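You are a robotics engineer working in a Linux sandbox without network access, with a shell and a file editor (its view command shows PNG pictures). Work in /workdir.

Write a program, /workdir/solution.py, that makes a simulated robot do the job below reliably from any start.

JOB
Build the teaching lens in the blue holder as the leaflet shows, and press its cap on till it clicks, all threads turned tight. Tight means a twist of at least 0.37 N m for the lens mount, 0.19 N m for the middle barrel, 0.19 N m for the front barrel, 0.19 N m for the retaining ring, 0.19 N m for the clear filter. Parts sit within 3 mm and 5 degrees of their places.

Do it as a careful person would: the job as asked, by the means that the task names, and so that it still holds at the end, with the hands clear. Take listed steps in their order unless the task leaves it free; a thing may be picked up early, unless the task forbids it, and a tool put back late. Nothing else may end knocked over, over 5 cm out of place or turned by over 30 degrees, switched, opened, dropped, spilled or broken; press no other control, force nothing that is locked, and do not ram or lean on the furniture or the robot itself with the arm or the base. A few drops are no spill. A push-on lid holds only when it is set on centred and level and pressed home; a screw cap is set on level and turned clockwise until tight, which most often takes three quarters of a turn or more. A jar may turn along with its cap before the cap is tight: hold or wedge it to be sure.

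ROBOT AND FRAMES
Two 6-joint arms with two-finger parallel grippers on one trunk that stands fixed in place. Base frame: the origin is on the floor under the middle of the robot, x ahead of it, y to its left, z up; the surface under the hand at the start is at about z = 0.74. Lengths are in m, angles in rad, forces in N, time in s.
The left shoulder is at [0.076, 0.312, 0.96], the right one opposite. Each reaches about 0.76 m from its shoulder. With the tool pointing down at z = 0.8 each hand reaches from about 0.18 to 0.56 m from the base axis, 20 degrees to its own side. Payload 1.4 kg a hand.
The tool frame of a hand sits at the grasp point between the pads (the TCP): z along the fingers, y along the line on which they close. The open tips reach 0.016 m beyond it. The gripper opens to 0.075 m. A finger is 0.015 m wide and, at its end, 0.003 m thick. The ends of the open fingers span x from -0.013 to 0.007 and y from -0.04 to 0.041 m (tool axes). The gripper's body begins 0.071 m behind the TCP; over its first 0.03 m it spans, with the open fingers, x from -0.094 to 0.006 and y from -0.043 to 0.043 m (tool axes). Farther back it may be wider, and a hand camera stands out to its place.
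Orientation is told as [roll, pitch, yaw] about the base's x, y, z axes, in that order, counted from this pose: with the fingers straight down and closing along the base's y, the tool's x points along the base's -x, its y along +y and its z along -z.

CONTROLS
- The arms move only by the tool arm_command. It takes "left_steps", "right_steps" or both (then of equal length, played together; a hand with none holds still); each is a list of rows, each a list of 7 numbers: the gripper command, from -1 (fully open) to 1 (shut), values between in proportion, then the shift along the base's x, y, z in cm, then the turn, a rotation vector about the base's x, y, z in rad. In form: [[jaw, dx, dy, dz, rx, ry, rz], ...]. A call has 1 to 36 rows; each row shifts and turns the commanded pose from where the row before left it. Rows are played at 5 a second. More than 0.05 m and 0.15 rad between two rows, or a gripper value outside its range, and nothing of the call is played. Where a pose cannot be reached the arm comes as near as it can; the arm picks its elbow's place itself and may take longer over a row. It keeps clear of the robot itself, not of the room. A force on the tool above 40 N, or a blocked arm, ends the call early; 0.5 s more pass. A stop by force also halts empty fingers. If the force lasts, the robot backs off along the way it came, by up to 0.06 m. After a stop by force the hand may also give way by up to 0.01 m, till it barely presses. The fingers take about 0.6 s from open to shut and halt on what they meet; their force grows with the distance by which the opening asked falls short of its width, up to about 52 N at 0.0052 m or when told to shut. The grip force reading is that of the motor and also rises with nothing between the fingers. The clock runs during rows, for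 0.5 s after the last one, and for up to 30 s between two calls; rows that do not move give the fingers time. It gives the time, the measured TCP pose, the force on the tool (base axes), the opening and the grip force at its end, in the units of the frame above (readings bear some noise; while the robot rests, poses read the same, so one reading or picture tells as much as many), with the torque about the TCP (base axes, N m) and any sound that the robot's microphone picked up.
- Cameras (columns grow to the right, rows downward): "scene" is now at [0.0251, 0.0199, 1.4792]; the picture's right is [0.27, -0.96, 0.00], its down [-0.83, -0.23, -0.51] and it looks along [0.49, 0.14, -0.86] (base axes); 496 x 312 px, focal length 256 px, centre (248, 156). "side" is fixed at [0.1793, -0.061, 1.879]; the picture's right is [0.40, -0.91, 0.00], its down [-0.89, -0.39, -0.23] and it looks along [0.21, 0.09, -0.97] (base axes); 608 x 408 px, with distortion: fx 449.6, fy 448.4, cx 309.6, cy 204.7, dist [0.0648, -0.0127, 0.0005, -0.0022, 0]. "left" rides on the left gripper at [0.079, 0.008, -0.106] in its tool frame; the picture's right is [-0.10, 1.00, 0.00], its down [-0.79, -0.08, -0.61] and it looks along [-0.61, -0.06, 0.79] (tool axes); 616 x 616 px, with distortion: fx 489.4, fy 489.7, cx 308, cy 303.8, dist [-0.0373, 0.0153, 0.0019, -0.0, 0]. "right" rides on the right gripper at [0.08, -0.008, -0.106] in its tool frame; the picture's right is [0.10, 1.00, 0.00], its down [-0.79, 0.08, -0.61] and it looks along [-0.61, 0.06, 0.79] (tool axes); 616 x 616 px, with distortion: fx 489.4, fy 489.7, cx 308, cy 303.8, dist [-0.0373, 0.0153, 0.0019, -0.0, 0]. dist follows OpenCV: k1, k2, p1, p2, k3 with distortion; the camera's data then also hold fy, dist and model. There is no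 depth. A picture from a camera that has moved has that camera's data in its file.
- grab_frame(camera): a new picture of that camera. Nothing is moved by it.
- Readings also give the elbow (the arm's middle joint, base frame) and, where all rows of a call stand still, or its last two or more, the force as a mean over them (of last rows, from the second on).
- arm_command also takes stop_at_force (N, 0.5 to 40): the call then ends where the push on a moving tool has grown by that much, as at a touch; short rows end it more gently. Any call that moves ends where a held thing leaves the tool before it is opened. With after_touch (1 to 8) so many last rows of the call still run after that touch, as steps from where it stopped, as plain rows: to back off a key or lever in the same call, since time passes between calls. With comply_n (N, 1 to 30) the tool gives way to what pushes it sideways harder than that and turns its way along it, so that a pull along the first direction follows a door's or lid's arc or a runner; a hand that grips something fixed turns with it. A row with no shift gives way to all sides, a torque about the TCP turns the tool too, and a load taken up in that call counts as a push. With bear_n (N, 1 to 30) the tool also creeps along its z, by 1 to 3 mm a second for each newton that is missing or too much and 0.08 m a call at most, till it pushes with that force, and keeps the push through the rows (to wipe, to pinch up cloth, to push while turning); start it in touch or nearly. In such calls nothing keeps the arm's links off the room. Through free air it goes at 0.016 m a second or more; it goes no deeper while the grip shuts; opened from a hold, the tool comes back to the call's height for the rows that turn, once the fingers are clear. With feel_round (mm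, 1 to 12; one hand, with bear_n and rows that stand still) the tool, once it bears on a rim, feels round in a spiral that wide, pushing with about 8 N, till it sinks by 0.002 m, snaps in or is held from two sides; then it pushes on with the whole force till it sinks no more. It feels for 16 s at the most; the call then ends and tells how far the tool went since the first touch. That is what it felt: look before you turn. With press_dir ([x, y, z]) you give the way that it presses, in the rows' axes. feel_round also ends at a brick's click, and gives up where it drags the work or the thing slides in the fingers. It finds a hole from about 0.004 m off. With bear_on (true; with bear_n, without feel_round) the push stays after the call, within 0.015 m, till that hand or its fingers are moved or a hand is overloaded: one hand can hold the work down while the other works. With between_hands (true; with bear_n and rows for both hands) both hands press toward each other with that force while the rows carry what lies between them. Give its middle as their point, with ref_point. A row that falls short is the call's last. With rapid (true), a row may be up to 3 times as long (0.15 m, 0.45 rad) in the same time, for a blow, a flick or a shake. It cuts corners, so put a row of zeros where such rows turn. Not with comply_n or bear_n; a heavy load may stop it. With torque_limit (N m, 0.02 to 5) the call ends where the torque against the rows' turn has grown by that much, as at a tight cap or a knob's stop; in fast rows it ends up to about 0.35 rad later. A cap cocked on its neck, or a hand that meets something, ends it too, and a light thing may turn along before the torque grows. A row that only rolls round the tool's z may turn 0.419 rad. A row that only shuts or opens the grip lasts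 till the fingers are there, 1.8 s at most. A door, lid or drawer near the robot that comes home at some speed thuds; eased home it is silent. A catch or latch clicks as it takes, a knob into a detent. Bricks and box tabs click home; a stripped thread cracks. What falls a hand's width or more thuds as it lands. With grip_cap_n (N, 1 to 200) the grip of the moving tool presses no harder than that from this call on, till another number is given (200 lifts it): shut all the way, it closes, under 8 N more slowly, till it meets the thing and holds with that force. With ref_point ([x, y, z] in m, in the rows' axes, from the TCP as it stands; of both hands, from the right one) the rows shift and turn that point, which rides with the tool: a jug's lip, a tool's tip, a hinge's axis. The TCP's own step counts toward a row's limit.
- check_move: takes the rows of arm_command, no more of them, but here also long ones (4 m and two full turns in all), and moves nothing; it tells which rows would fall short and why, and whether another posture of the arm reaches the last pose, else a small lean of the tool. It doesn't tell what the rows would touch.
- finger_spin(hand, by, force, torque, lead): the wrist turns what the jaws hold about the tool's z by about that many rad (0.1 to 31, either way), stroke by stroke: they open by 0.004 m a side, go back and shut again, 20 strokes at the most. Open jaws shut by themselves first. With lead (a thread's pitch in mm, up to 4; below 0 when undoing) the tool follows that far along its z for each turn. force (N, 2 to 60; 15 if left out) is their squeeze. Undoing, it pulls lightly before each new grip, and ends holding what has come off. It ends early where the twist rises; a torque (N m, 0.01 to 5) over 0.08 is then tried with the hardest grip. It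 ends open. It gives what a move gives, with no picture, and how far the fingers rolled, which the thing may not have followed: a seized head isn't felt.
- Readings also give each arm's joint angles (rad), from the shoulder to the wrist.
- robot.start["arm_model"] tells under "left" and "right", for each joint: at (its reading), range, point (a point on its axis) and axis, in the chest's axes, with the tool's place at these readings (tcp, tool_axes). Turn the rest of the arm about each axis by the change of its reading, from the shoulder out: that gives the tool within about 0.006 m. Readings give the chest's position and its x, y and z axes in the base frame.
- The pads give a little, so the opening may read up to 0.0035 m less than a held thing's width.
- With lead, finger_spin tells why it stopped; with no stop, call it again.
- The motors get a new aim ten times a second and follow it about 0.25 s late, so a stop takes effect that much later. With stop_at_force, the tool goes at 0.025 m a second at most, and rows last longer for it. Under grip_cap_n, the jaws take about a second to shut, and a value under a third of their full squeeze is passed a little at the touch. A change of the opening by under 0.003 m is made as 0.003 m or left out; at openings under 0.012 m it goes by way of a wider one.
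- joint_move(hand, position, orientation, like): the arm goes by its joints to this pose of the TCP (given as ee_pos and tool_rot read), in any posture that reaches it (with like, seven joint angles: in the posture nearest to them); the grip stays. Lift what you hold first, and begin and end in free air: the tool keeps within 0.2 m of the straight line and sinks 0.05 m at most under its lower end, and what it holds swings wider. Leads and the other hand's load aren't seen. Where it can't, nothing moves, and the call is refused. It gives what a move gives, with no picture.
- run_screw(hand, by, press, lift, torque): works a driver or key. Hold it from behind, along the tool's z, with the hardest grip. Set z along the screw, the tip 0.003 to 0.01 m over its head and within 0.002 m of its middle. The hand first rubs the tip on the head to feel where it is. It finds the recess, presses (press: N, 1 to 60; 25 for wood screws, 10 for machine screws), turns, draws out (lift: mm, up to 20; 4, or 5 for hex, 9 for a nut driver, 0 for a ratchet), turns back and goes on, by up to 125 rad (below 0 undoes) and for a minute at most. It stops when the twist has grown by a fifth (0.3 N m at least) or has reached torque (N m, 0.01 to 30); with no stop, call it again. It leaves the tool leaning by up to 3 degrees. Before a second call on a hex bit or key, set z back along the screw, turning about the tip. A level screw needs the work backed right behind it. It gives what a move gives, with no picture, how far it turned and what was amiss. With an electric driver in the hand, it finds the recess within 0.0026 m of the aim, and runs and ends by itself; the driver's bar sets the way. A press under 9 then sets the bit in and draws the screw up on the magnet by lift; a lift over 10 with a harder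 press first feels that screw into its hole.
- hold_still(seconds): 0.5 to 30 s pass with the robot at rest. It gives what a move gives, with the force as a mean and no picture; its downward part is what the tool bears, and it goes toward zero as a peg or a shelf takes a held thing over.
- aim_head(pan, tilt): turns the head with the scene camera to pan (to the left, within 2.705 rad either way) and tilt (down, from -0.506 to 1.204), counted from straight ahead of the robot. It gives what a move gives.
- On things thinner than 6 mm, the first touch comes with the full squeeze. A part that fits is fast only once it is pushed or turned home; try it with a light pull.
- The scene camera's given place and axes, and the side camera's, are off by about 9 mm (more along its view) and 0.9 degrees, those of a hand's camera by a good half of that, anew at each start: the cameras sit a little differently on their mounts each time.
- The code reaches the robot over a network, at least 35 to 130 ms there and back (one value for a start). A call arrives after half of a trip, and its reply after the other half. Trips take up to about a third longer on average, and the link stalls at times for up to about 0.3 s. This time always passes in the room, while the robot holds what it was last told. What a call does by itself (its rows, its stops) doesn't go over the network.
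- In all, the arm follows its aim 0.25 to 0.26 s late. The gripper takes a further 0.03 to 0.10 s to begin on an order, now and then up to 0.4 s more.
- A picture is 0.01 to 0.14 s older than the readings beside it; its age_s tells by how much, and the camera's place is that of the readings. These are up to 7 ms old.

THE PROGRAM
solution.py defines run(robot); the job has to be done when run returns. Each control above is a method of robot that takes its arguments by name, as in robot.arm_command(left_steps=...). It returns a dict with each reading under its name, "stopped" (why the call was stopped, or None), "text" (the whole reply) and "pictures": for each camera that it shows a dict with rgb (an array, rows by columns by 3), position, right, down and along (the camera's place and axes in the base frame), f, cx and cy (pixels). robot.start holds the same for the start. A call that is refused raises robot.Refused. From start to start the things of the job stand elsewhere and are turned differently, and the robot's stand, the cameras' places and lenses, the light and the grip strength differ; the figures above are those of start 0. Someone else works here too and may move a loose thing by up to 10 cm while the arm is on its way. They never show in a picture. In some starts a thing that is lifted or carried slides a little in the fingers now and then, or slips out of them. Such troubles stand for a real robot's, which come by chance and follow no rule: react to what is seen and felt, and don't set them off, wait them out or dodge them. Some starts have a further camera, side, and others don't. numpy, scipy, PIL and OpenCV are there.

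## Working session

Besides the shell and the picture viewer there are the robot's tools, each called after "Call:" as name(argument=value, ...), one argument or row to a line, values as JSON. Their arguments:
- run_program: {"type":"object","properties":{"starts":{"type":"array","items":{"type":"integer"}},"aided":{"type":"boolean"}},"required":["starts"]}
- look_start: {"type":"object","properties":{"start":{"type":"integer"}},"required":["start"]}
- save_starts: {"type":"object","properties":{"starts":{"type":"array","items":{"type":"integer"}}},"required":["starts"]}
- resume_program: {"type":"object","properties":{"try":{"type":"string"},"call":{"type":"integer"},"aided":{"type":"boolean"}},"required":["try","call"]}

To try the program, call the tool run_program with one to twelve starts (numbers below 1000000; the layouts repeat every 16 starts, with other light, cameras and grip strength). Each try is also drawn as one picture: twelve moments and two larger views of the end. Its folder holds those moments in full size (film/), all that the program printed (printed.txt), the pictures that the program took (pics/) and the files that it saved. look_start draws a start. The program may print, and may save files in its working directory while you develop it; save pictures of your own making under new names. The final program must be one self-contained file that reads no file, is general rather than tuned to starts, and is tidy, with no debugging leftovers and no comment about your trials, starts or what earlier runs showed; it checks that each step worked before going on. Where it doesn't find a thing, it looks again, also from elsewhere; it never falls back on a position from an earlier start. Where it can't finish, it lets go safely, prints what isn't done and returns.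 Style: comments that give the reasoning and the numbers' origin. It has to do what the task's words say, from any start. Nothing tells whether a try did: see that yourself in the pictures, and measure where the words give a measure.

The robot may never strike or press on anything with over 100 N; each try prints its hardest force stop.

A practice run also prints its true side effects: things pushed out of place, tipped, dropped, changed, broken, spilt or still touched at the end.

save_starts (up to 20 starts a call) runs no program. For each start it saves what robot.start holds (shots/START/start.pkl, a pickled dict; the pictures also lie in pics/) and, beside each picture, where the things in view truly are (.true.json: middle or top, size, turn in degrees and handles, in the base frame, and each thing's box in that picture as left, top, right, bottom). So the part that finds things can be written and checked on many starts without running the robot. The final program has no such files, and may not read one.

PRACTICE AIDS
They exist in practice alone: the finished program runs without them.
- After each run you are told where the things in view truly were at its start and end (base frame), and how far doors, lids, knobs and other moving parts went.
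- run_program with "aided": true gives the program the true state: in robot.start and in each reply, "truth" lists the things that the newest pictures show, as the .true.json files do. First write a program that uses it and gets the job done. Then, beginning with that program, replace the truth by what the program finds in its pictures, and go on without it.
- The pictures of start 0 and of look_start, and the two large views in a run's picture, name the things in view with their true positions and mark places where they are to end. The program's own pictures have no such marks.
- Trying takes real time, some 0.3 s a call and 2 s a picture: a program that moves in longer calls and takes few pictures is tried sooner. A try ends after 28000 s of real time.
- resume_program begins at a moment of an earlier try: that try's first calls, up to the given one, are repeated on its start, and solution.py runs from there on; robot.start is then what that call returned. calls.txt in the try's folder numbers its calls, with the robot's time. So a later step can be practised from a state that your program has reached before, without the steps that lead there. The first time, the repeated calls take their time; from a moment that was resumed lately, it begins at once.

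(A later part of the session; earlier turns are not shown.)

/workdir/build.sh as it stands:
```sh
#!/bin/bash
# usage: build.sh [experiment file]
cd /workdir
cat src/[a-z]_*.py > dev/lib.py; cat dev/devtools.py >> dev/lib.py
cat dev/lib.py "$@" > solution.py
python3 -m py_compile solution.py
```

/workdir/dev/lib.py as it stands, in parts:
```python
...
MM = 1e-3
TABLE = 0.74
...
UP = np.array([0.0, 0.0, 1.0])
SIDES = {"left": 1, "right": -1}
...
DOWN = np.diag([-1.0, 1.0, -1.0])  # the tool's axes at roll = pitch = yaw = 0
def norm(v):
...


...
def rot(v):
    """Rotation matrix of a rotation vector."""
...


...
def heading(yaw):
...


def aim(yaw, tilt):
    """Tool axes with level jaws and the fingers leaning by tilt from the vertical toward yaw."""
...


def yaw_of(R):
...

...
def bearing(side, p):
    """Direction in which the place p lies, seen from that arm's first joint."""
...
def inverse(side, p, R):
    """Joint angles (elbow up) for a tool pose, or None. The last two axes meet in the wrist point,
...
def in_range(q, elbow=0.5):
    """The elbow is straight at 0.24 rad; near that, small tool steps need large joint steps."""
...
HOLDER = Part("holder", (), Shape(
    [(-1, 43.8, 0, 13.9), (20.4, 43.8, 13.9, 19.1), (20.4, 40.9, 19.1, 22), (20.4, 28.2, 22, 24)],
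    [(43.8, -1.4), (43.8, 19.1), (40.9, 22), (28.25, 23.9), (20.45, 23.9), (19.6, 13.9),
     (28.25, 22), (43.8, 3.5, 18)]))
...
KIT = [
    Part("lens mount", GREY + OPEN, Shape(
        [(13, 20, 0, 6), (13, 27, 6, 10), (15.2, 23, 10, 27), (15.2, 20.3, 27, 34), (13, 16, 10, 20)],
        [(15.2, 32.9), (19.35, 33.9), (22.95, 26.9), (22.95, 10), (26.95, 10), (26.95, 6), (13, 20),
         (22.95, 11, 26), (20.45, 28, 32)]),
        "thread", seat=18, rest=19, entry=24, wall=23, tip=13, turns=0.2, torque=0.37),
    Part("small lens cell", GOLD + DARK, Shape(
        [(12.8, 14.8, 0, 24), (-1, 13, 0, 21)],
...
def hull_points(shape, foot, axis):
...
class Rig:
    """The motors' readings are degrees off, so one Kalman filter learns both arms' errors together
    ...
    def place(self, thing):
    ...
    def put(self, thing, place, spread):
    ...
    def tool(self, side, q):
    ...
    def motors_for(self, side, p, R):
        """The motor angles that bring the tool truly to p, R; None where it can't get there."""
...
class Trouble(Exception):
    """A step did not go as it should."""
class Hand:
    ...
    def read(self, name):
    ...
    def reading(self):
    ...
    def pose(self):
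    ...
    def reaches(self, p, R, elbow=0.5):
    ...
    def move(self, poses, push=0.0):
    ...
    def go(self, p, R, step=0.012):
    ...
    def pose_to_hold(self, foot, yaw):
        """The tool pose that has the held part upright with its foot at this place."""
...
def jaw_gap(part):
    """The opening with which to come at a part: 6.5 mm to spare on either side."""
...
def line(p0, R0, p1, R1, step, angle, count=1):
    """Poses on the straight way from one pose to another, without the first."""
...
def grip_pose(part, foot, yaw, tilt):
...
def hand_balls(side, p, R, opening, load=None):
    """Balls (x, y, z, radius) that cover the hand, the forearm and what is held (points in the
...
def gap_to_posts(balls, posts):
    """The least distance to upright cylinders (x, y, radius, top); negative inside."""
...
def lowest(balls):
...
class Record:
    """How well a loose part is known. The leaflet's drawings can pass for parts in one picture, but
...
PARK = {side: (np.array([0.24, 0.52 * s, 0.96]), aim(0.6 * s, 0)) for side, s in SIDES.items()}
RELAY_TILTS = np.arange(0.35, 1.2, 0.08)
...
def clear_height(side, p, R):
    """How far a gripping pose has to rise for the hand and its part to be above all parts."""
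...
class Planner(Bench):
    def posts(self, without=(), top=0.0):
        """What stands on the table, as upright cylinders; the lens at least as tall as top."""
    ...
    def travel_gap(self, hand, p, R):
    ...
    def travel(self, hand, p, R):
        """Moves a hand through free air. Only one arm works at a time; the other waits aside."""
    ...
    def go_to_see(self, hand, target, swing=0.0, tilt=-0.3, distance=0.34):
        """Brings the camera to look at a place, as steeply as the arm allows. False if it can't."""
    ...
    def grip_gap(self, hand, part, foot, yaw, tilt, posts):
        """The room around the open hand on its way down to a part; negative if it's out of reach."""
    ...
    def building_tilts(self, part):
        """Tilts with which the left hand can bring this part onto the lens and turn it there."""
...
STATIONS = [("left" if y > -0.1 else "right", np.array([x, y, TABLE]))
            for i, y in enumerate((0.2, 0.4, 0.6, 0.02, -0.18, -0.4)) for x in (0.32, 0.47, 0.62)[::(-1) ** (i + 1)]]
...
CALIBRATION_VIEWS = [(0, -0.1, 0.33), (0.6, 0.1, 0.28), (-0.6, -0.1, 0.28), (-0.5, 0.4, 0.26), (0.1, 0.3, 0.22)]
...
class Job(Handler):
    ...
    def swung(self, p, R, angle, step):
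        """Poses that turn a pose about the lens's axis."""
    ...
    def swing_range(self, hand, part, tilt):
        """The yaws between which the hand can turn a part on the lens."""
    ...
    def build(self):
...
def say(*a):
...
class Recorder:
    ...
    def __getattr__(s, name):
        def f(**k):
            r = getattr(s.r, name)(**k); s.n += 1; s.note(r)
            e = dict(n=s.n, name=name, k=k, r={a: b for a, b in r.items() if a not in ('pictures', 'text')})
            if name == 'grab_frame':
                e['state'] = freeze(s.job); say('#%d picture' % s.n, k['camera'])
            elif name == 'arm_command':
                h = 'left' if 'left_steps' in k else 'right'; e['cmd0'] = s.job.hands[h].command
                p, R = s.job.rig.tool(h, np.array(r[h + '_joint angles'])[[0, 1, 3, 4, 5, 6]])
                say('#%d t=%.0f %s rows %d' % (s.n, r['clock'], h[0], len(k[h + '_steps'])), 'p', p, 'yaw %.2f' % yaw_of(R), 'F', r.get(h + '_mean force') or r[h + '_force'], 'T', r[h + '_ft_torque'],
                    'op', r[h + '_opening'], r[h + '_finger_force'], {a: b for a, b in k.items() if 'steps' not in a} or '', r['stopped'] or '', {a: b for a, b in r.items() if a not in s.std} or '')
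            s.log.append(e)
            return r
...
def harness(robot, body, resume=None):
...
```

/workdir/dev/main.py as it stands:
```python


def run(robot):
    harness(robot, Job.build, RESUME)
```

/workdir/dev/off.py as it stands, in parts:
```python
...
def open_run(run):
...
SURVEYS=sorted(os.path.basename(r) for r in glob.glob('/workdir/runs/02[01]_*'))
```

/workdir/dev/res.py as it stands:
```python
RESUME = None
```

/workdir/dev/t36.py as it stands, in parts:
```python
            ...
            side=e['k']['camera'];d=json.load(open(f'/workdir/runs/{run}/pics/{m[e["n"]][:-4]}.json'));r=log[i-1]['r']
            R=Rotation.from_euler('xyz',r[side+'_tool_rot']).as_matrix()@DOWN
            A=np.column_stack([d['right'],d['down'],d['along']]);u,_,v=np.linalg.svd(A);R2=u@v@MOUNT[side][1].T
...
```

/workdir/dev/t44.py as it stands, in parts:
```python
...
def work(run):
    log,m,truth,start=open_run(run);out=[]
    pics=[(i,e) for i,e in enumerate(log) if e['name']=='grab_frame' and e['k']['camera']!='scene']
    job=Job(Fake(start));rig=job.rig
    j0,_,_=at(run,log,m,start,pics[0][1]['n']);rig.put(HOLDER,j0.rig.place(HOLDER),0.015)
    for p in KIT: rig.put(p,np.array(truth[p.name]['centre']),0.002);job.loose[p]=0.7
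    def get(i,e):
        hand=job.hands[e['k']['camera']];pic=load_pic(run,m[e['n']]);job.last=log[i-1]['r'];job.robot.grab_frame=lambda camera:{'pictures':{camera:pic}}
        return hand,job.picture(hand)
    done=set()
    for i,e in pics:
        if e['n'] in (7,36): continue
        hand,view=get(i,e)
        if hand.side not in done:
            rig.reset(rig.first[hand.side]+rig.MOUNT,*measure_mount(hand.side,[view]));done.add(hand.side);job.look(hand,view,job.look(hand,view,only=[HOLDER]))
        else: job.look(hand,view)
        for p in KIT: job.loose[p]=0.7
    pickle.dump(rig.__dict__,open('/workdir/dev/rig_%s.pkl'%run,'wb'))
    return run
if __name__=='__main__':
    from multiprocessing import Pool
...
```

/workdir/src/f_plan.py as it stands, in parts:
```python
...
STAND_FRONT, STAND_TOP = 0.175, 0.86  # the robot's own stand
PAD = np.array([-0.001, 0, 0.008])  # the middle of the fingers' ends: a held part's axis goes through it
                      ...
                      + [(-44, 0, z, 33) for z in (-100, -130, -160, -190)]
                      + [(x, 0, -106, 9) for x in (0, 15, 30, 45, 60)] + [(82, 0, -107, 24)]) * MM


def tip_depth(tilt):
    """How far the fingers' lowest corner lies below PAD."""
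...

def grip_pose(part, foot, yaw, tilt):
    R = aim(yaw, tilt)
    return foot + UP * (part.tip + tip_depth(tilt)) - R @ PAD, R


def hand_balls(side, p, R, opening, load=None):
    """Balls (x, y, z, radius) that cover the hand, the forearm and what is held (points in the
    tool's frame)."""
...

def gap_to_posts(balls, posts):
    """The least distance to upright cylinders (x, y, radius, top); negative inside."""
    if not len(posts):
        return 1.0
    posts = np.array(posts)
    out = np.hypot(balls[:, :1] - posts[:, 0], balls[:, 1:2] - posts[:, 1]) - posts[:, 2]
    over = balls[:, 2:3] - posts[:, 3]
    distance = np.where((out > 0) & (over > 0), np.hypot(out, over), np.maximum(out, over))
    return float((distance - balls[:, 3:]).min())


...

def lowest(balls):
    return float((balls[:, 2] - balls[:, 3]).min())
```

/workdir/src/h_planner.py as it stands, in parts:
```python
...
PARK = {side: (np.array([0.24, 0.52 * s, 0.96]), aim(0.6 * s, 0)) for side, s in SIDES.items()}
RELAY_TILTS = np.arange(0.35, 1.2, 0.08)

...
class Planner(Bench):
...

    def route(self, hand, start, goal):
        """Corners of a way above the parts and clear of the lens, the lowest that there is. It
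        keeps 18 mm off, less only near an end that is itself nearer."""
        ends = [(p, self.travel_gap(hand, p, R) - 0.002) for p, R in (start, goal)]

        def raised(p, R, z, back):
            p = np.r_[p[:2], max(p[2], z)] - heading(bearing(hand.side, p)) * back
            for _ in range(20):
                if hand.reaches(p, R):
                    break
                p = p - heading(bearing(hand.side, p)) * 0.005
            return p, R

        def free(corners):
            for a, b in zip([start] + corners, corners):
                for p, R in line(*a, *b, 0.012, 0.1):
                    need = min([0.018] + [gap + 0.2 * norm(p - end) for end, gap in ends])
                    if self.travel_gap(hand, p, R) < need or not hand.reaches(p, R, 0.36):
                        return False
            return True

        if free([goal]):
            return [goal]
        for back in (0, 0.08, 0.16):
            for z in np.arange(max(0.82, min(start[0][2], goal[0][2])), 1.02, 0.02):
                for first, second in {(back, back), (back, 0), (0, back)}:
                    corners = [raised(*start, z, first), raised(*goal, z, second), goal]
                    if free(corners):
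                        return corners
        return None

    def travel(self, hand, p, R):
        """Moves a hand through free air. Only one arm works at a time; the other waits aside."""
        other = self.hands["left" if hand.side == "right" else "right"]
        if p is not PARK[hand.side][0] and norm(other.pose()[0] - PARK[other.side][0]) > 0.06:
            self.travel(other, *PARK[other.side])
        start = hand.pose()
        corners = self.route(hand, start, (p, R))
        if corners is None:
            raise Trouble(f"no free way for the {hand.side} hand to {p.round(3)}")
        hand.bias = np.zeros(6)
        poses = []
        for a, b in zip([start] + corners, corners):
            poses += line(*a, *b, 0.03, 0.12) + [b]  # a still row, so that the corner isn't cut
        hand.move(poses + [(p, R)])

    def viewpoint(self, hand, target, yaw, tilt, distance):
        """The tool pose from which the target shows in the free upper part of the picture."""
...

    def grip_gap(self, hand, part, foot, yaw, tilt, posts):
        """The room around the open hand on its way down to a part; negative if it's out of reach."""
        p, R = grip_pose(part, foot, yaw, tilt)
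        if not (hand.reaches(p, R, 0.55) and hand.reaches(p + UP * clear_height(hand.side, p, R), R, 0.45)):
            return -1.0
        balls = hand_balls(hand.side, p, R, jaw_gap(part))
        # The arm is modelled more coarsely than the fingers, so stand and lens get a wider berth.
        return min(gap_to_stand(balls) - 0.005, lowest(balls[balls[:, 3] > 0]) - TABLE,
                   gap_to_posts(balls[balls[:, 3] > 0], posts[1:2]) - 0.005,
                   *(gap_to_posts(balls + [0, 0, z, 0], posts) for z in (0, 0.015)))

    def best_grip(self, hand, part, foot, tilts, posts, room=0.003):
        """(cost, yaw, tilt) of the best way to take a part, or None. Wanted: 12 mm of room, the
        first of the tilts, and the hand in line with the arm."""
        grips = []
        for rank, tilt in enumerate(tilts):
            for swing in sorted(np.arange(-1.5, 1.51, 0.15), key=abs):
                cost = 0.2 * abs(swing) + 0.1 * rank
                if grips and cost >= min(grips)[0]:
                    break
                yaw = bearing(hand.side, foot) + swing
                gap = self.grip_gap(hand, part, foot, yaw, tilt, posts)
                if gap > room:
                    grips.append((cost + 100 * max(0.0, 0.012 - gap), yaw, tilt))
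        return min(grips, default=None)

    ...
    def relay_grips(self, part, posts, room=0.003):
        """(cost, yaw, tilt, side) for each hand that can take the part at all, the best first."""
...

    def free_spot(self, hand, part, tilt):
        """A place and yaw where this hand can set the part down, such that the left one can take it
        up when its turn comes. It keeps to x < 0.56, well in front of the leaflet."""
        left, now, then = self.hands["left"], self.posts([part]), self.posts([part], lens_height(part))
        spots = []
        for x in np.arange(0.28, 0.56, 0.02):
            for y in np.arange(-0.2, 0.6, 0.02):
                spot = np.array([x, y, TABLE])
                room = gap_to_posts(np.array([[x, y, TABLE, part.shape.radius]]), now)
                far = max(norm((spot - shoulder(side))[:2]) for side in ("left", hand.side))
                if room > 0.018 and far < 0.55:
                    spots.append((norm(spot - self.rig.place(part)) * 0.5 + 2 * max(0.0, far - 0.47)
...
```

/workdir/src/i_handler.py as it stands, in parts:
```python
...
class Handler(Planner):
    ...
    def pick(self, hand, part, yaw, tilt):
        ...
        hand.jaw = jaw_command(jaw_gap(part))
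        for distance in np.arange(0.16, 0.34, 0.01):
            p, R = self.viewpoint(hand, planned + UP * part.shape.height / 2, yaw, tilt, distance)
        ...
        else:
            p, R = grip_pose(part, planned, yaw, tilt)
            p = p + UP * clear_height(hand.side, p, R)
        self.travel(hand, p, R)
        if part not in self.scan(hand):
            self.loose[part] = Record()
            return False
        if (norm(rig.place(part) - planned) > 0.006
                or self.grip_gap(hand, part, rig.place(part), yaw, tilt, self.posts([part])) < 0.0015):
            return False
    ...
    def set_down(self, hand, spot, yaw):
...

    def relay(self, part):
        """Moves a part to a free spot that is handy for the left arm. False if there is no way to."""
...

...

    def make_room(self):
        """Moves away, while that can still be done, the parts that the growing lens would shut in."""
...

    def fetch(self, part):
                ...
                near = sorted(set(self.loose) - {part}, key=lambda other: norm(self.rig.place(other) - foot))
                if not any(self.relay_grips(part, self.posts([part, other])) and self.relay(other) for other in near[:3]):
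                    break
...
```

```bash
cd /workdir/dev; export OMP_NUM_THREADS=1 OPENBLAS_NUM_THREADS=1; cat > plan.py <<'E'
# dry run of the planning, with an ideal arm and perfect sight
from off import *
import random
LAY={int(r.split('start')[1])%16:r for r in SURVEYS}
HOLD={}
def layout(k):
    f='lay%d.pkl'%k
    if not os.path.exists(f):
        run=LAY[k];log,m,truth,start=open_run(run);rig=Rig();rig.__dict__.update(pickle.load(open('rig_%s.pkl'%run,'rb')))
        pickle.dump((truth,rig.place(HOLDER),start),open(f,'wb'))
    return pickle.load(open(f,'rb'))
class Robot:
    Refused=Exception
    def __init__(s,start): s.start=start;s.state={k:v for k,v in start.items() if k!='truth'};s.rows=0;s.gap=(1,None);s.pgap=(1,None)
    def arm_command(s,**k):
        side='left' if 'left_steps' in k else 'right';job=s.job;hand=job.hands[side];p,R=hand.reading()
        for row in k[side+'_steps']:
            p=p+np.array(row[1:4])/100;R=rot(row[4:])@R;s.rows+=1
            q=inverse(side,p,R);assert in_range(q,0.25),(side,p,q)
            pt,Rt=job.rig.tool(side,q);op=max((1-row[0])/2*0.075,2*hand.load.wall if hand.load else 0)
            b=hand_balls(side,pt,Rt,op,hull_points(hand.load.shape,*hand.grasp)[::2] if hand.load else None)
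            L=s.leaf;n=heading(math.radians(L['yaw']+90));t=np.array([-n[1],n[0],0]);d=b[:,:3]-np.r_[L['centre'][:2],TABLE]
            u,v,h=d@n+L['size'][1]/2,abs(d@t)-L['size'][0]/2,d[:,2]
            front=(-u+0.5*h)*0.894;g=np.max([front,v,h-0.265],0)-b[:,3]
            if g.min()<s.gap[0]: s.gap=(g.min(),s.doing,pt.round(3))
            others=[(*s.true[x][:2],x.shape.radius,TABLE+x.shape.height) for x in s.true if x is not hand.load and norm((s.true[x]-pt)[:2])>0.02]
            g=gap_to_posts(b,others)
            if g<s.pgap[0]: s.pgap=(g,s.doing,pt.round(3))
        s.state[side+'_ee_pos']=p;s.state[side+'_tool_rot']=Rotation.from_matrix(R@DOWN).as_euler('xyz');s.state[side+'_opening']=(1-row[0])/2*0.075;s.state[side+'_finger_force']=15.0;s.state['stopped']=None
        return dict(s.state)
    def hold_still(s,**k): return dict(s.state)
class Dry(Job):
    def picture(s,hand): s.npic+=1;return None
    def look(s,hand,view=None,seen=(),only=None):
        if view is None: s.npic+=1
        for p in s.loose: s.loose[p].sure=True
        return {p:None for p in [HOLDER,*s.loose]}
    scan=look
    def measure_load(s,hand,view): s.robot.true.pop(hand.load,None)
    def lower(s,hand,base,yaw,entry):
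        z=hand.load.rest if entry else 0
        if not entry: s.robot.true[hand.load]=base
        hand.go(*hand.pose_to_hold(base+UP*z,yaw));return z
    def screw(s,hand,part):
        t=s.building_tilts(part)[0];lo,hi=s.swing_range(hand,part,t);s.txt.append('swing %.1f'%(hi-lo))
        p,R=hand.pose();hand.move(s.swung(p,R,lo-yaw_of(R),0.1));p,R=hand.pose();hand.move(s.swung(p,R,hi-yaw_of(R),0.1));p,R=hand.pose();hand.move(s.swung(p,R,(hi+lo)/2-yaw_of(R),0.1))
    def press(s,hand): pass
    def height_on_lens(s,hand,view,part): return part.seat,0
    def pick(s,hand,part,yaw,tilt):
        r=s.robot;r.doing=part.name
        if s.rng.random()<s.pmove:
            for _ in range(100):
                q=s.rig.place(part)+heading(s.rng.uniform(0,6.3))*s.rng.uniform(0.04,0.1)
                if 0.27<q[0]<0.66 and -0.5<q[1]<0.7 and gap_to_posts(np.array([[*q,part.shape.radius]]),s.posts([part]))>0.015:
                    s.rig.put(part,q,0.001);r.true[part]=q;s.txt.append('moved %s %s'%(part.name,q[:2].round(2)));return False
        return Job.pick(s,hand,part,yaw,tilt)
def work(a):
    k,seed=a;truth,H,start=layout(k);r=Robot(start);job=Dry(r);r.job=job;r.leaf=truth['leaflet'];job.txt=txt=[];job.npic=0;r.doing='survey'
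    lib.say=lambda *a:txt.append(' '.join(map(str,a))) if a[0] in('relay','search') else None;lib.truly=lib.checkpoint=lambda *a:None
    job.rng=rng=np.random.default_rng(seed*16+k);job.pmove=0.15 if seed else 0;rig=job.rig
    for side in SIDES:
        if seed: rig.x[rig.first[side]+rig.ZEROS]=rng.normal(0,0.03,6);rig.x[rig.first[side]+rig.FOOT[:2]]=rng.normal(0,0.008,2)
    rig.put(HOLDER,H,0.001);r.true={}
    for p in KIT: rig.put(p,np.array(truth[p.name]['centre']),0.001);job.loose[p]=Record();job.loose[p].sure=True;r.true[p]=rig.place(p)
    t0=time.time();res='ok'
    try:
        for hand in job.hands.values(): hand.move(line(*hand.pose(), *PARK[hand.side], 0.04, 0.12))
        miss=[(side[0],t[:2].round(2).tolist()) for side,t in STATIONS if not job.go_to_see(job.hands[side],t)]
        cal=[sum(job.go_to_see(h,H,*v) for v in CALIBRATION_VIEWS) for h in job.hands.values()]
        if miss or min(cal)<5: txt.append('unseen %s cal %s'%(miss,cal))
        job.build()
    except Exception as e:
        import traceback
        res='FAIL %r %s'%(e,' < '.join(f.name for f in traceback.extract_tb(sys.exc_info()[2])[:0:-1]))
    sw=[float(t[6:]) for t in txt if t.startswith('swing')]
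    return '%d/%d %s %.0fs leaf %.0f %s parts %.0f %s swing %s | %s'%(k,seed,res,time.time()-t0,r.gap[0]*1e3,r.gap[1] if r.gap[0]<0.015 else '',r.pgap[0]*1e3,r.pgap[1] if r.pgap[0]<0.003 else '',min(sw,default=0),'; '.join(t.replace('relay ','').replace(' lens cell','') for t in txt if not t.startswith('swing')) if res!='ok' or V else sum(t.startswith('relay') for t in txt))
V=os.environ.get('V')
if __name__=='__main__':
    from multiprocessing import Pool
    ks=eval(sys.argv[1]);seeds=eval(sys.argv[2])
    for l in Pool(2).imap(work,[(k,s) for s in seeds for k in ks]): print(l,flush=True)
E
time V=1 python3 plan.py "range(16)" "[0]"
```

```text
0/0 ok 6s leaf 57  parts 17  swing 2.4 | front cap left -0.66 0.43; retaining ring right 0.07 0.51
1/0 ok 5s leaf 32  parts 21  swing 2.4 | unseen [] cal [5, 1]; clear filter left -0.15 0.35; middle barrel right 0.24 0.35; retaining ring left -0.47 0.59
2/0 FAIL Trouble('the small lens cell could not be taken') fetch < add < build 105s leaf 66  parts 35  swing 2.4 | unseen [] cal [5, 1]; flat left -0.54 0.35; focus ring left -0.32 0.35; flat left -0.54 0.35; flat left -0.54 0.35; flat left -0.54 0.35; flat left -0.54 0.35; flat left -0.54 0.35; flat left -0.54 0.35; flat left -0.54 0.35; flat left -0.54 0.35
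3/0 ok 7s leaf 73  parts 19  swing 1.8 | flat right -0.07 0.35; front barrel right -0.40 0.35; clear filter right 0.93 0.59; front cap right 0.14 0.35
4/0 ok 6s leaf 100  parts 17  swing 2.4 | clear filter left -0.46 0.35; small right 0.15 0.35; iris unit left 0.24 0.59; flat right 0.17 0.35
5/0 ok 6s leaf 33  parts 21  swing 2.4 | front barrel left -0.27 0.43; small right 0.16 0.35; flat right 0.37 0.35; retaining ring right 0.39 0.43; front cap left -0.14 0.59
6/0 FAIL Trouble('no free way for the left hand to [0.627 0.242 0.819]') travel < pick < pick < fetch < add < build 7s leaf 62  parts 17  swing 2.4 | unseen [] cal [5, 1]; middle barrel right 0.18 0.35; iris unit left 0.50 0.67; retaining ring right 0.25 0.59; clear filter left 0.08 0.67
7/0 ok 5s leaf 29  parts 21  swing 2.4 | clear filter left -0.35 0.43; front barrel right 0.43 0.35; retaining ring right 0.21 0.35
8/0 ok 5s leaf 23  parts 13  swing 2.4 | middle barrel right 0.28 0.59; iris unit left 0.16 0.75; retaining ring right 0.07 0.51
9/0 FAIL Trouble('the retaining ring could not be taken') fetch < add < build 4s leaf 123  parts 21  swing 2.4 | middle barrel right 0.14 0.35; flat right -0.08 0.35; front barrel right 0.29 0.35
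10/0 FAIL Trouble('no free way for the left hand to [0.516 0.142 0.923]') travel < insert < add < build 5s leaf 64  parts 17  swing 2.4 | small right 0.13 0.67; middle barrel right 0.38 0.43; retaining ring right 0.17 0.35
11/0 ok 5s leaf 32  parts 25  swing 2.4 | flat right 0.19 0.35; front barrel left -0.12 0.67; retaining ring right 0.41 0.35; front cap right 0.23 0.59
12/0 ok 4s leaf 52  parts 21  swing 2.4 | middle barrel left -1.03 0.75; flat right 0.04 0.35; front barrel right 0.35 0.35
13/0 ok 5s leaf 56  parts 35  swing 2.4 | unseen [] cal [5, 1]; flat right 0.07 0.35; retaining ring right 0.26 0.35; clear filter left 0.33 0.59
14/0 ok 5s leaf 88  parts 20  swing 2.4 | front cap left -0.11 0.35; flat right 0.24 0.35; retaining ring right 0.33 0.35
15/0 FAIL Trouble('no free way for the left hand to [0.333 0.343 0.818]') travel < pick < pick < fetch < add < build 3s leaf 116  parts 11  swing 2.4 | small right 0.98 0.35
real	1m50.860s
user	3m0.660s
sys	0m0.163s
```

```bash
cd /workdir/dev; export OMP_NUM_THREADS=1 OPENBLAS_NUM_THREADS=1; cat > t46.py <<'E'
from plan import *
import plan
R0=Planner.route
def route(s,hand,start,goal):
    r=R0(s,hand,start,goal)
    if r is None and s.built:
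        print('NO ROUTE',len(s.built),'H',s.rig.place(HOLDER),hand.load and hand.load.name)
        for p,R in (start,goal): print('  ',p,'yaw %.2f tilt %.2f gap %.3f'%(yaw_of(R),math.acos(-R[2,2]),s.travel_gap(hand,p,R)),s.rig.motors_for(hand.side,p,R))
        print('  ',[(round(s.travel_gap(hand,p,R),3),bool(hand.reaches(p,R,0.36))) for p,R in line(*start,*goal,0.02,0.1)])
    return r
Planner.route=route
for k in (6,10,15): print(work((k,0)))
for k,name in ((9,'retaining ring'),(2,'small lens cell')):
    truth,H,start=layout(k);print(H,{n:t['centre'][:2] for n,t in truth.items() if norm(np.array(t['centre'][:2])-truth[name]['centre'][:2])<0.25})
    part=next(p for p in KIT if p.name==name);foot=np.r_[truth[name]['centre'][:2],TABLE]
    for side in SIDES:
      for tilt in np.arange(0.6,1.2,0.1):
        p,R=grip_pose(part,foot,bearing(side,foot),tilt);q=inverse(side,p,R);b=hand_balls(side,p,R,jaw_gap(part))
        if q is not None: print(side,'%.1f'%tilt,'elbow %.2f'%q[2],'low %.3f'%(lowest(b[b[:,3]>0])-TABLE))
E
python3 t46.py
```

```text
NO ROUTE 11 H [0.5198 0.2395 0.74  ] None
   [0.5476 0.3133 0.9205] yaw -0.71 tilt 0.42 gap 0.021 [-0.0668  0.7007  1.0923  1.0226  1.2809 -0.7281]
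   [0.6268 0.2417 0.8186] yaw -0.71 tilt 0.42 gap 0.014 [ 0.0738  1.2321  0.506   1.0377  1.3264 -0.5901]
   [(0.007, True), (0.002, True), (-0.0, True), (0.001, True), (-0.002, True), (0.0, True), (0.005, True), (0.014, True)]
6/0 FAIL Trouble('no free way for the left hand to [0.627 0.242 0.819]') travel < pick < pick < fetch < add < build 6s leaf 62  parts 17  swing 2.4 | unseen [] cal [5, 1]; middle barrel right 0.18 0.35; iris unit left 0.50 0.67; retaining ring right 0.25 0.59; clear filter left 0.08 0.67
NO ROUTE 11 H [0.52   0.1402 0.74  ] front cap
   [0.5347 0.0336 0.8186] yaw -0.66 tilt 0.42 gap 0.016 [ 0.5034  0.9697  1.0254  0.7114  1.5059 -0.1456]
   [0.5161 0.1415 0.9226] yaw -0.33 tilt 0.42 gap 0.014 [0.3344 0.6064 1.2518 0.8461 1.5708 0.    ]
   [(0.005, True), (-0.001, True), (-0.002, True), (-0.008, True), (-0.016, True), (-0.012, True), (0.001, True), (0.014, True)]
10/0 FAIL Trouble('no free way for the left hand to [0.516 0.142 0.923]') travel < insert < add < build 5s leaf 64  parts 17  swing 2.4 | small right 0.13 0.67; middle barrel right 0.38 0.43; retaining ring right 0.17 0.35
NO ROUTE 2 H [0.5213 0.04   0.74  ] None
   [0.3091 0.3386 0.8364] yaw 0.16 tilt 0.42 gap 0.017 [-0.1534 -0.1172  2.5529  0.2764  1.5725  0.0038]
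   [0.3329 0.3433 0.8181] yaw 0.16 tilt 0.42 gap 0.017 [-0.1575  0.0345  2.5014  0.1752  1.5708 -0.    ]
   [(0.008, True), (0.017, True)]
15/0 FAIL Trouble('no free way for the left hand to [0.333 0.343 0.818]') travel < pick < pick < fetch < add < build 3s leaf 116  parts 11  swing 2.4 | small right 0.98 0.35
[0.5201 0.1398 0.74  ] {'front barrel': [0.571, -0.148], 'retaining ring': [0.754, -0.134]}
right 1.0 elbow 0.58 low -0.016
right 1.1 elbow 0.82 low -0.030
[0.5197 0.2398 0.74  ] {'small lens cell': [0.68, -0.006], 'flat lens cell': [0.54, 0.01], 'focus ring': [0.591, 0.122]}
left 0.9 elbow 0.68 low 0.007
left 1.0 elbow 0.92 low -0.007
left 1.1 elbow 1.08 low -0.021
right 0.9 elbow 0.77 low 0.007
right 1.0 elbow 0.98 low -0.007
right 1.1 elbow 1.13 low -0.021
```

```bash
cd /workdir; cat > dev/y3.py <<'E'
RESUME=('025_start1',78)
def body(job):
    hand=job.hands['right'];rig=job.rig
    for tilt in (1.0,1.15,1.3):
        R=aim(-0.1,tilt);cam=np.array([0.082,0,-0.107]);c=np.array([0.42,-0.35,TABLE+0.06])
        p=c-R@cam
        if tilt==1.0: job.travel(hand,p+UP*0.06,R)
        hand.go(p,R)
        for k in range(1,20):
            hand.move([(p-UP*0.004*k,R)]*3);pp,RR=hand.pose();z=(pp+RR@cam)[2]-TABLE
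            say('CAM tilt %.2f want %.1f is %.1f tip %.1f'%(math.acos(-RR[2,2]),60-4*k,z*1e3,(pp[2]-TABLE)*1e3),hand.read('force'))
            if z-(0.06-0.004*k)>0.008 or (tilt==1.0 and pp[2]-TABLE<0.018): break
        hand.go(p,R)
def run(robot): harness(robot,body,RESUME)
E
./build.sh dev/y3.py; cd dev; cat > t47.py <<'E'
from plan import *
truth,H,start=layout(2);job=Dry(Robot(start));rig=job.rig;rig.put(HOLDER,H,0.001)
for p in KIT: rig.put(p,np.array(truth[p.name]['centre']),0.001);job.loose[p]=Record()
part=KIT[1];foot=rig.place(part);hand=job.hands['right']
for t in RELAY_TILTS[5:]:
    p,R=grip_pose(part,foot,bearing('right',foot),t);print(round(t,2),job.grip_gap(hand,part,foot,bearing('right',foot),t,job.posts([part])),rig.motors_for('right',p,R),clear_height('right',p,R))
print({n:t['centre'][:2] for n,t in truth.items()})
E
python3 t47.py
```

```text
0.75 -1.0 None 0.05800000000000005
0.83 -1.0 [0.4428 1.4197 0.4973 0.3693 1.5708 0.    ] 0.05800000000000005
0.91 0.005830870300945645 [0.4428 1.3013 0.7936 0.1112 1.5708 0.    ] 0.05800000000000005
0.99 -0.0056330864879918785 [ 0.4428  1.2483  0.9648 -0.0871  1.5708 -0.    ] 0.06363308648799193
1.07 -0.017118580033459563 [ 0.4428  1.2228  1.0878 -0.2647  1.5708  0.    ] 0.07511858003345961
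1.15 -0.02855214237222181 [ 0.4428  1.2164  1.1792 -0.4299  1.5708  0.    ] 0.08655214237222186
{'small lens cell': [0.68, -0.006], 'aperture ring': [0.634, 0.603], 'iris unit': [0.454, 0.518], 'flat lens cell': [0.54, 0.01], 'focus ring': [0.591, 0.122], 'large lens cell': [0.483, 0.685], 'lens mount': [0.441, 0.116], 'middle barrel': [0.37, -0.093], 'front barrel': [0.498, 0.391], 'retaining ring': [0.389, -0.233], 'clear filter': [0.304, 0.229], 'front cap': [0.419, 0.279], 'leaflet': [0.792, 0.26]}
```

Call:
resume_program(
  try="025_start1",
  call=78,
)

```text
start 1: the program ran to its end; ended at 187 s after 52 calls; force stops 0; side effects: none; picture: runs/030_start1/film.png
truly, at the start (base frame, m): small lens cell middle [0.472, 0.136, 0.752], turned 0.0 degrees; aperture ring middle [0.577, 0.374, 0.749], turned -129.0 degrees; iris unit middle [0.523, 0.64, 0.749], turned -114.0 degrees; flat lens cell middle [0.53, 0.002, 0.747], turned -21.0 degrees; focus ring middle [0.435, 0.229, 0.752], turned -163.0 degrees; large lens cell middle [0.348, 0.413, 0.75], turned 167.0 degrees; lens mount middle [0.374, 0.333, 0.757], turned -164.0 degrees; middle barrel middle [0.511, -0.191, 0.76], turned -56.0 degrees; front barrel middle [0.595, 0.112, 0.762], turned -64.0 degrees; retaining ring middle [0.605, 0.022, 0.751], turned 77.0 degrees; clear filter middle [0.603, 0.22, 0.745], turned 174.0 degrees; front cap middle [0.439, -0.032, 0.746], turned 69.0 degrees; leaflet middle [0.77, 0.221, 0.873], turned -94.0 degrees
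truly, at the end (base frame, m): small lens cell middle [0.472, 0.136, 0.752], turned 0.0 degrees; aperture ring middle [0.577, 0.374, 0.749], turned -129.0 degrees; iris unit middle [0.523, 0.64, 0.749], turned -114.0 degrees; flat lens cell middle [0.53, 0.002, 0.747], turned -21.0 degrees; focus ring middle [0.435, 0.229, 0.752], turned -163.0 degrees; large lens cell middle [0.348, 0.413, 0.75], turned 167.0 degrees; lens mount middle [0.374, 0.333, 0.757], turned -164.0 degrees; middle barrel middle [0.511, -0.191, 0.76], turned -56.0 degrees; front barrel middle [0.595, 0.112, 0.762], turned -64.0 degrees; retaining ring middle [0.605, 0.022, 0.751], turned 77.0 degrees; clear filter middle [0.603, 0.22, 0.745], turned 174.0 degrees; front cap middle [0.439, -0.032, 0.746], turned 69.0 degrees
```

```bash
cd /workdir; grep -E "CAM|ERR" runs/030*/say.txt | awk '{print}' | tail -42 | cut -c1-100
```

```text
CAM tilt 1.00 want 44.0 is 45.9 tip 56.4 [-0.9  0.3  0. ]
CAM tilt 1.00 want 40.0 is 42.0 tip 53.1 [ 0.1 -0.9  0.5]
CAM tilt 1.00 want 36.0 is 37.9 tip 48.6 [0.  0.1 0.1]
CAM tilt 0.99 want 32.0 is 32.7 tip 43.1 [-0.5 -1.2  0.7]
CAM tilt 1.00 want 28.0 is 29.1 tip 39.6 [-0.9  0.5 -0.3]
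CAM tilt 0.99 want 24.0 is 24.5 tip 34.9 [-0.6  0.5  0.3]
CAM tilt 0.99 want 20.0 is 22.2 tip 32.7 [-0.6 -0.2  0.6]
CAM tilt 0.99 want 16.0 is 17.2 tip 27.3 [ 0.  -0.4 -0.8]
CAM tilt 0.99 want 12.0 is 12.7 tip 23.2 [ 0.3 -0.1  0.5]
CAM tilt 0.99 want 8.0 is 8.3 tip 18.7 [-1.1 -0.6  1.1]
CAM tilt 0.99 want 4.0 is 8.2 tip 18.6 [-2.3  0.3  5.4]
CAM tilt 0.99 want 0.0 is 7.9 tip 18.2 [-4.1  0.8 10. ]
CAM tilt 0.99 want -4.0 is 7.5 tip 17.3 [-4.4  0.2 12.1]
CAM tilt 1.15 want 56.0 is 57.6 tip 89.2 [ 0.9 -0.4  0.7]
CAM tilt 1.15 want 52.0 is 54.1 tip 84.9 [-1.   0.2  1.1]
CAM tilt 1.15 want 48.0 is 50.1 tip 81.2 [ 0.6 -0.1  0.8]
CAM tilt 1.15 want 44.0 is 45.7 tip 76.6 [ 0.4 -0.2  1.1]
CAM tilt 1.15 want 40.0 is 41.1 tip 71.8 [-1.  -0.6  0.8]
CAM tilt 1.15 want 36.0 is 36.8 tip 67.4 [-1.3  0.8  1.6]
CAM tilt 1.15 want 32.0 is 33.1 tip 63.7 [-0.3  0.5  0.9]
CAM tilt 1.14 want 28.0 is 28.6 tip 59.1 [-0.2 -0.2  0.5]
CAM tilt 1.14 want 24.0 is 23.7 tip 54.1 [-1.   0.1  0.2]
CAM tilt 1.14 want 20.0 is 19.8 tip 50.0 [ 0.3 -0.1 -0.5]
CAM tilt 1.14 want 16.0 is 15.5 tip 45.7 [-0.4  0.8  0.8]
CAM tilt 1.14 want 12.0 is 12.0 tip 42.3 [-0.1  0.7  0.9]
CAM tilt 1.14 want 8.0 is 11.9 tip 42.2 [-3.1  0.3  4.5]
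CAM tilt 1.14 want 4.0 is 11.6 tip 41.9 [-5.2 -0.7 10.3]
CAM tilt 1.14 want 0.0 is 11.4 tip 41.7 [-6.5  1.2 14.6]
CAM tilt 1.30 want 56.0 is 57.8 tip 107.9 [ 0.2 -0.4  0.9]
CAM tilt 1.30 want 52.0 is 53.0 tip 102.9 [ 0.2 -0.2  0.7]
CAM tilt 1.29 want 48.0 is 47.8 tip 97.1 [-0.5  0.6  0.9]
CAM tilt 1.29 want 44.0 is 44.5 tip 94.2 [-1.5 -1.   0.1]
CAM tilt 1.29 want 40.0 is 40.5 tip 90.2 [-0.1  0.2  1.3]
CAM tilt 1.29 want 36.0 is 35.6 tip 85.2 [-0.1  1.1 -0.3]
CAM tilt 1.29 want 32.0 is 32.1 tip 81.6 [ 0.2 -0.9  1. ]
CAM tilt 1.29 want 28.0 is 27.8 tip 77.0 [-0.8 -0.3  0.2]
CAM tilt 1.29 want 24.0 is 24.0 tip 73.1 [-0.1 -0.1  0.3]
CAM tilt 1.29 want 20.0 is 19.8 tip 69.2 [ 0.  -0.5  0.2]
CAM tilt 1.29 want 16.0 is 16.1 tip 65.5 [ 0.3 -0.2  1.5]
CAM tilt 1.29 want 12.0 is 15.4 tip 65.2 [-3.1  0.7  6.3]
CAM tilt 1.29 want 8.0 is 15.3 tip 65.1 [-5.8  0.3 12. ]
CAM tilt 1.29 want 4.0 is 15.1 tip 64.9 [-8.2  1.  16.8]
```

```bash
cd /workdir; python3 - <<'E'
def sub(f,a,b,n=1):
    s=open(f).read();assert s.count(a)>=1,(f,a);s=s.replace(a,b) if n==0 else s.replace(a,b,n);open(f,'w').write(s)
def between(f,a,b,new):
    s=open(f).read();i=s.index(a);j=s.index(b,i) if b else len(s);open(f,'w').write(s[:i]+new+s[j:])
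f='src/f_plan.py'
sub(f,"+ [(x, 0, -106, 9) for x in (0, 15, 30, 45, 60)] + [(82, 0, -107, 24)]) * MM","""+ [(x, 0, -106, 9) for x in (0, 15, 30, 45, 60)]
                      + [(x, y, z, r) for x, z, r in ((80, -108, 12), (91, -121, 14)) for y in (-12, 12)]) * MM""")
sub(f,'''def grip_pose(part, foot, yaw, tilt):
    R = aim(yaw, tilt)
    return foot + UP * (part.tip + tip_depth(tilt)) - R @ PAD, R
''','''def grip_pose(part, foot, yaw, tilt):
    """The tool pose for gripping an upright part. A hand that leans far grips higher up, to keep its
    camera off the table."""
    R = aim(yaw, tilt)
    tip = max(part.tip, min(part.shape.height - 0.008, 0.1 * (tilt - 0.8)))
    return foot + UP * (tip + tip_depth(tilt)) - R @ PAD, R
''')
between(f,'    distance = np.where(','def lowest','''    return float((corner_distance(out, over) - balls[:, 3:]).min())


def gap_to_stand(balls):
    return float((corner_distance(balls[:, 0] - STAND_FRONT, balls[:, 2] - STAND_TOP) - balls[:, 3]).min())


''')
sub(f,'def gap_to_posts','''def corner_distance(out, over):
    return np.where((out > 0) & (over > 0), np.hypot(out, over), np.maximum(out, over))


def gap_to_posts''')
f='src/h_planner.py'
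sub(f,"RELAY_TILTS = np.arange(0.35, 1.2, 0.08)","RELAY_TILTS = np.r_[np.arange(0.35, 0.8, 0.08), np.arange(0.8, 1.05, 0.03)]")
between(f,'    def route(','    def travel(','''    def route(self, hand, start, goal):
        """Corners of the shortest way found above the parts and clear of the lens, or None. It keeps
        18 mm off if it can, else 8 mm; less only near an end that is itself nearer."""
        ends = [(p, self.travel_gap(hand, p, R) - 0.002) for p, R in (start, goal)]

        def detours(p, R):
            out, corners = heading(bearing(hand.side, p)), []
            for z in [p[2]] + [z for z in np.arange(0.83, 1.0, 0.025) if z > p[2]]:
                for shift in (0 * out, -0.07 * out, -0.14 * out, 0.07 * np.cross(UP, out), -0.07 * np.cross(UP, out)):
                    if hand.reaches(np.r_[p[:2], z] + shift, R, 0.36):
                        corners.append((np.r_[p[:2], z] + shift, R))
            return corners

        def free(a, b, clearance):
            poses = line(*a, *b, 0.012, 0.1)
            for p, R in poses[2::4] + poses[::4] + poses[1::2]:
                need = min([clearance] + [gap + 0.2 * norm(p - end) for end, gap in ends])
                if self.travel_gap(hand, p, R) < need or not hand.reaches(p, R, 0.36):
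                    return False
            return True

        if free(start, goal, 0.018):
            return [goal]
        for clearance in (0.018, 0.008):
            firsts = [corner for corner in detours(*start) if free(start, corner, clearance)]
            lasts = [corner for corner in detours(*goal) if free(corner, goal, clearance)]
            ways = [[start, a, b, goal] for a in firsts for b in lasts]
            for way in sorted(ways, key=lambda way: sum(norm(a[0] - b[0]) for a, b in zip(way, way[1:]))):
                if free(way[1], way[2], clearance):
                    return way[1:]
        return None

''')
between(f,'    def grip_gap(','    def best_grip','''    def grip_gap(self, hand, part, foot, yaw, tilt, posts):
        """The room around the open hand on its way down to a part; negative if it's out of reach."""
        p, R = grip_pose(part, foot, yaw, tilt)
        balls = hand_balls(hand.side, p, R, jaw_gap(part))
        body = balls[balls[:, 3] > 0]
        if not (lowest(body) > TABLE + 0.001 and hand.reaches(p, R, 0.45)
                and hand.reaches(p + UP * clear_height(hand.side, p, R), R, 0.4)):
            return -1.0
        # The arm is modelled more coarsely than the fingers, so stand and lens get a wider berth.
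        return min(gap_to_stand(balls) - 0.005, gap_to_posts(body, posts[1:2]) - 0.008,
                   *(gap_to_posts(balls + [0, 0, z, 0], posts) for z in (0, 0.015)))

''')
sub(f,'''        """(cost, yaw, tilt) of the best way to take a part, or None. Wanted: 12 mm of room, the
        first of the tilts, and the hand in line with the arm."""''','''        """(cost, yaw, tilt) of the best way to take a part, or None. Wanted: 12 mm of room, the
        first of the tilts, the hand in line with the arm, and the elbow not nearly straight."""''')
sub(f,'''                    grips.append((cost + 100 * max(0.0, 0.012 - gap), yaw, tilt))''','''                    elbow = self.rig.motors_for(hand.side, *grip_pose(part, foot, yaw, tilt))[2]
                    grips.append((cost + 100 * max(0.0, 0.012 - gap) + 2 * max(0.0, 0.7 - elbow), yaw, tilt))''')
sub(f,"    def free_spot(self, hand, part, tilt):","    def free_spot(self, hand, part, tilt, away_from=None):")
sub(f,"                if room > 0.018 and far < 0.55:","                if room > 0.018 and far < 0.55 and (away_from is None or norm(spot - away_from) > 0.22):")
f='src/i_handler.py'
between(f,'    def relay(self','    def make_room','''    def relay(self, part, away_from=None):
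        """Moves a part to a free spot that is handy for the left arm. False if there is no way to."""
        for _, yaw, tilt, side in self.relay_grips(part, self.posts([part])):
            hand = self.hands[side]
            if self.free_spot(hand, part, tilt, away_from):
                say('relay', part.name, side, '%.2f %.2f' % (yaw, tilt))  # DEV
                if self.pick(hand, part, yaw, tilt):
                    self.put_aside(hand, away_from)
                return True
        return False

    def put_aside(self, hand, away_from=None):
        R = hand.pose_to_hold(np.zeros(3), 0.0)[1]
        spot = self.free_spot(hand, hand.load, math.acos(-R[2, 2]), away_from)
        if spot is None:
            raise Trouble(f"no room to set the {hand.load.name} down")
        self.set_down(hand, *spot)

''')
sub(f,"and self.relay(other) for other in near[:3]):","and self.relay(other, foot)\n                           for other in near[:3]):")
between(f,"        for distance in np.arange(0.16, 0.34, 0.01):","        self.travel(hand, p, R)\n        if part not in self.scan","""        p, R = grip_pose(part, planned, yaw, tilt)
        p = p + UP * clear_height(hand.side, p, R)
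        for distance in np.arange(0.16, 0.24, 0.01):
            pose = self.viewpoint(hand, planned + UP * part.shape.height / 2, yaw, tilt, distance)
            if hand.reaches(*pose) and self.travel_gap(hand, *pose) > 0.016:
                p = pose[0]
                break
""")
E
./build.sh dev/res.py dev/main.py; cd dev; export OMP_NUM_THREADS=1 OPENBLAS_NUM_THREADS=1; time V=1 python3 plan.py "[2,6,9,10,15]" "[0]"; time python3 plan.py "range(16)" "[1,2,3]" | cut -c1-420
```

```text
2/0 ok 12s leaf 37  parts 18  swing 2.4 | unseen [] cal [5, 1]; small right 0.44 0.89; aperture ring left 0.49 0.75; retaining ring right 0.20 0.35
6/0 ok 12s leaf 42  parts 17  swing 2.4 | unseen [] cal [5, 1]; middle barrel right 0.18 0.35; iris unit left 0.50 0.67; retaining ring right 0.25 0.59; clear filter left 0.08 0.67
9/0 ok 11s leaf 40  parts 21  swing 2.4 | middle barrel right 0.14 0.35; flat right -0.08 0.35; front barrel right 0.29 0.35; retaining ring right 0.23 0.98
10/0 ok 11s leaf 64  parts 20  swing 2.4 | small right 0.13 0.67; middle barrel right 0.38 0.43; retaining ring right 0.17 0.35
15/0 ok 12s leaf 35  parts 6  swing 1.8 | small right 0.98 0.35; middle barrel right -0.40 0.35; flat right 0.16 0.35; retaining ring right 0.20 0.35; front cap right 0.48 0.80
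0/1 ok 13s leaf 57  parts 17  swing 2.4 | 5
1/1 ok 12s leaf 32  parts 21  swing 2.4 | 3
2/1 ok 12s leaf 37  parts 18  swing 2.4 | 3
3/1 ok 14s leaf 46  parts 19  swing 2.0 | 4
4/1 ok 15s leaf 67  parts 18  swing 2.4 | 5
5/1 ok 12s leaf 33  parts 20  swing 2.4 | 5
6/1 ok 12s leaf 41  parts 17  swing 2.4 | 4
7/1 ok 12s leaf 29  parts 21  swing 2.4 | 3
8/1 ok 11s leaf 23  parts 23  swing 2.4 | 3
9/1 ok 11s leaf 40  parts 21  swing 2.4 | 4
10/1 ok 11s leaf 64  parts 20  swing 2.4 | 4
11/1 ok 12s leaf 32  parts 19  swing 2.4 | 7
12/1 ok 10s leaf 54  parts 21  swing 2.4 | 4
13/1 ok 11s leaf 62  parts 16  swing 2.4 | 4
14/1 ok 11s leaf 88  parts 15  swing 2.4 | 5
15/1 ok 11s leaf 35  parts 6  swing 1.9 | 5
0/2 ok 12s leaf 57  parts 17  swing 2.4 | 3
1/2 ok 11s leaf 32  parts 21  swing 2.4 | 3
2/2 ok 11s leaf 26  parts 13  swing 2.4 | 4
3/2 ok 12s leaf 85  parts 22  swing 1.6 | 5
4/2 ok 15s leaf 96  parts 18  swing 2.4 | 4
5/2 ok 12s leaf 33  parts 20  swing 2.4 | 6
6/2 ok 14s leaf 42  parts 17  swing 2.4 | 5
7/2 ok 12s leaf 69  parts 21  swing 2.4 | 4
8/2 ok 11s leaf 23  parts 16  swing 2.4 | 4
9/2 ok 11s leaf 40  parts 20  swing 2.4 | 4
10/2 ok 10s leaf 64  parts 20  swing 2.4 | 4
11/2 ok 11s leaf 39  parts 19  swing 2.4 | 5
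12/2 ok 10s leaf 54  parts 15  swing 2.4 | 4
13/2 ok 11s leaf 62  parts 22  swing 2.4 | 5
14/2 ok 11s leaf 88  parts 18  swing 2.4 | 3
15/2 ok 11s leaf 35  parts 6  swing 1.8 | 6
0/3 ok 12s leaf 57  parts 17  swing 2.4 | 3
1/3 ok 11s leaf 4 clear filter parts 16  swing 2.4 | 2
2/3 ok 12s leaf 26  parts 12  swing 2.4 | 3
3/3 ok 12s leaf 74  parts 19  swing 1.6 | 5
4/3 ok 15s leaf 96  parts 18  swing 2.4 | 4
5/3 ok 12s leaf 33  parts 20  swing 2.4 | 6
6/3 ok 12s leaf 42  parts 17  swing 2.4 | 4
7/3 ok 11s leaf 30  parts 19  swing 2.4 | 2
8/3 ok 10s leaf 23  parts 22  swing 2.4 | 3
9/3 FAIL Trouble('the retaining ring could not be taken') fetch < add < build 9s leaf 123  parts 21  swing 2.4 | moved lens mount [0.47 0.49]; middle barrel right 0.14 0.35; flat right -0.08 0.35; front barrel right 0.29 0.35; moved large [0.37 0.29]
10/3 ok 10s leaf 64  parts 20  swing 2.4 | 3
11/3 ok 11s leaf 32  parts 16  swing 2.4 | 4
12/3 ok 11s leaf 51  parts 19  swing 2.4 | 6
13/3 ok 11s leaf 74  parts 21  swing 2.4 | 5
14/3 ok 11s leaf 88  parts 18  swing 2.4 | 3
15/3 ok 12s leaf 30  parts 6  swing 2.2 | 5
real	0m34.698s
user	0m57.373s
sys	0m0.059s

real	4m39.523s
user	9m13.181s
sys	0m0.168s
```

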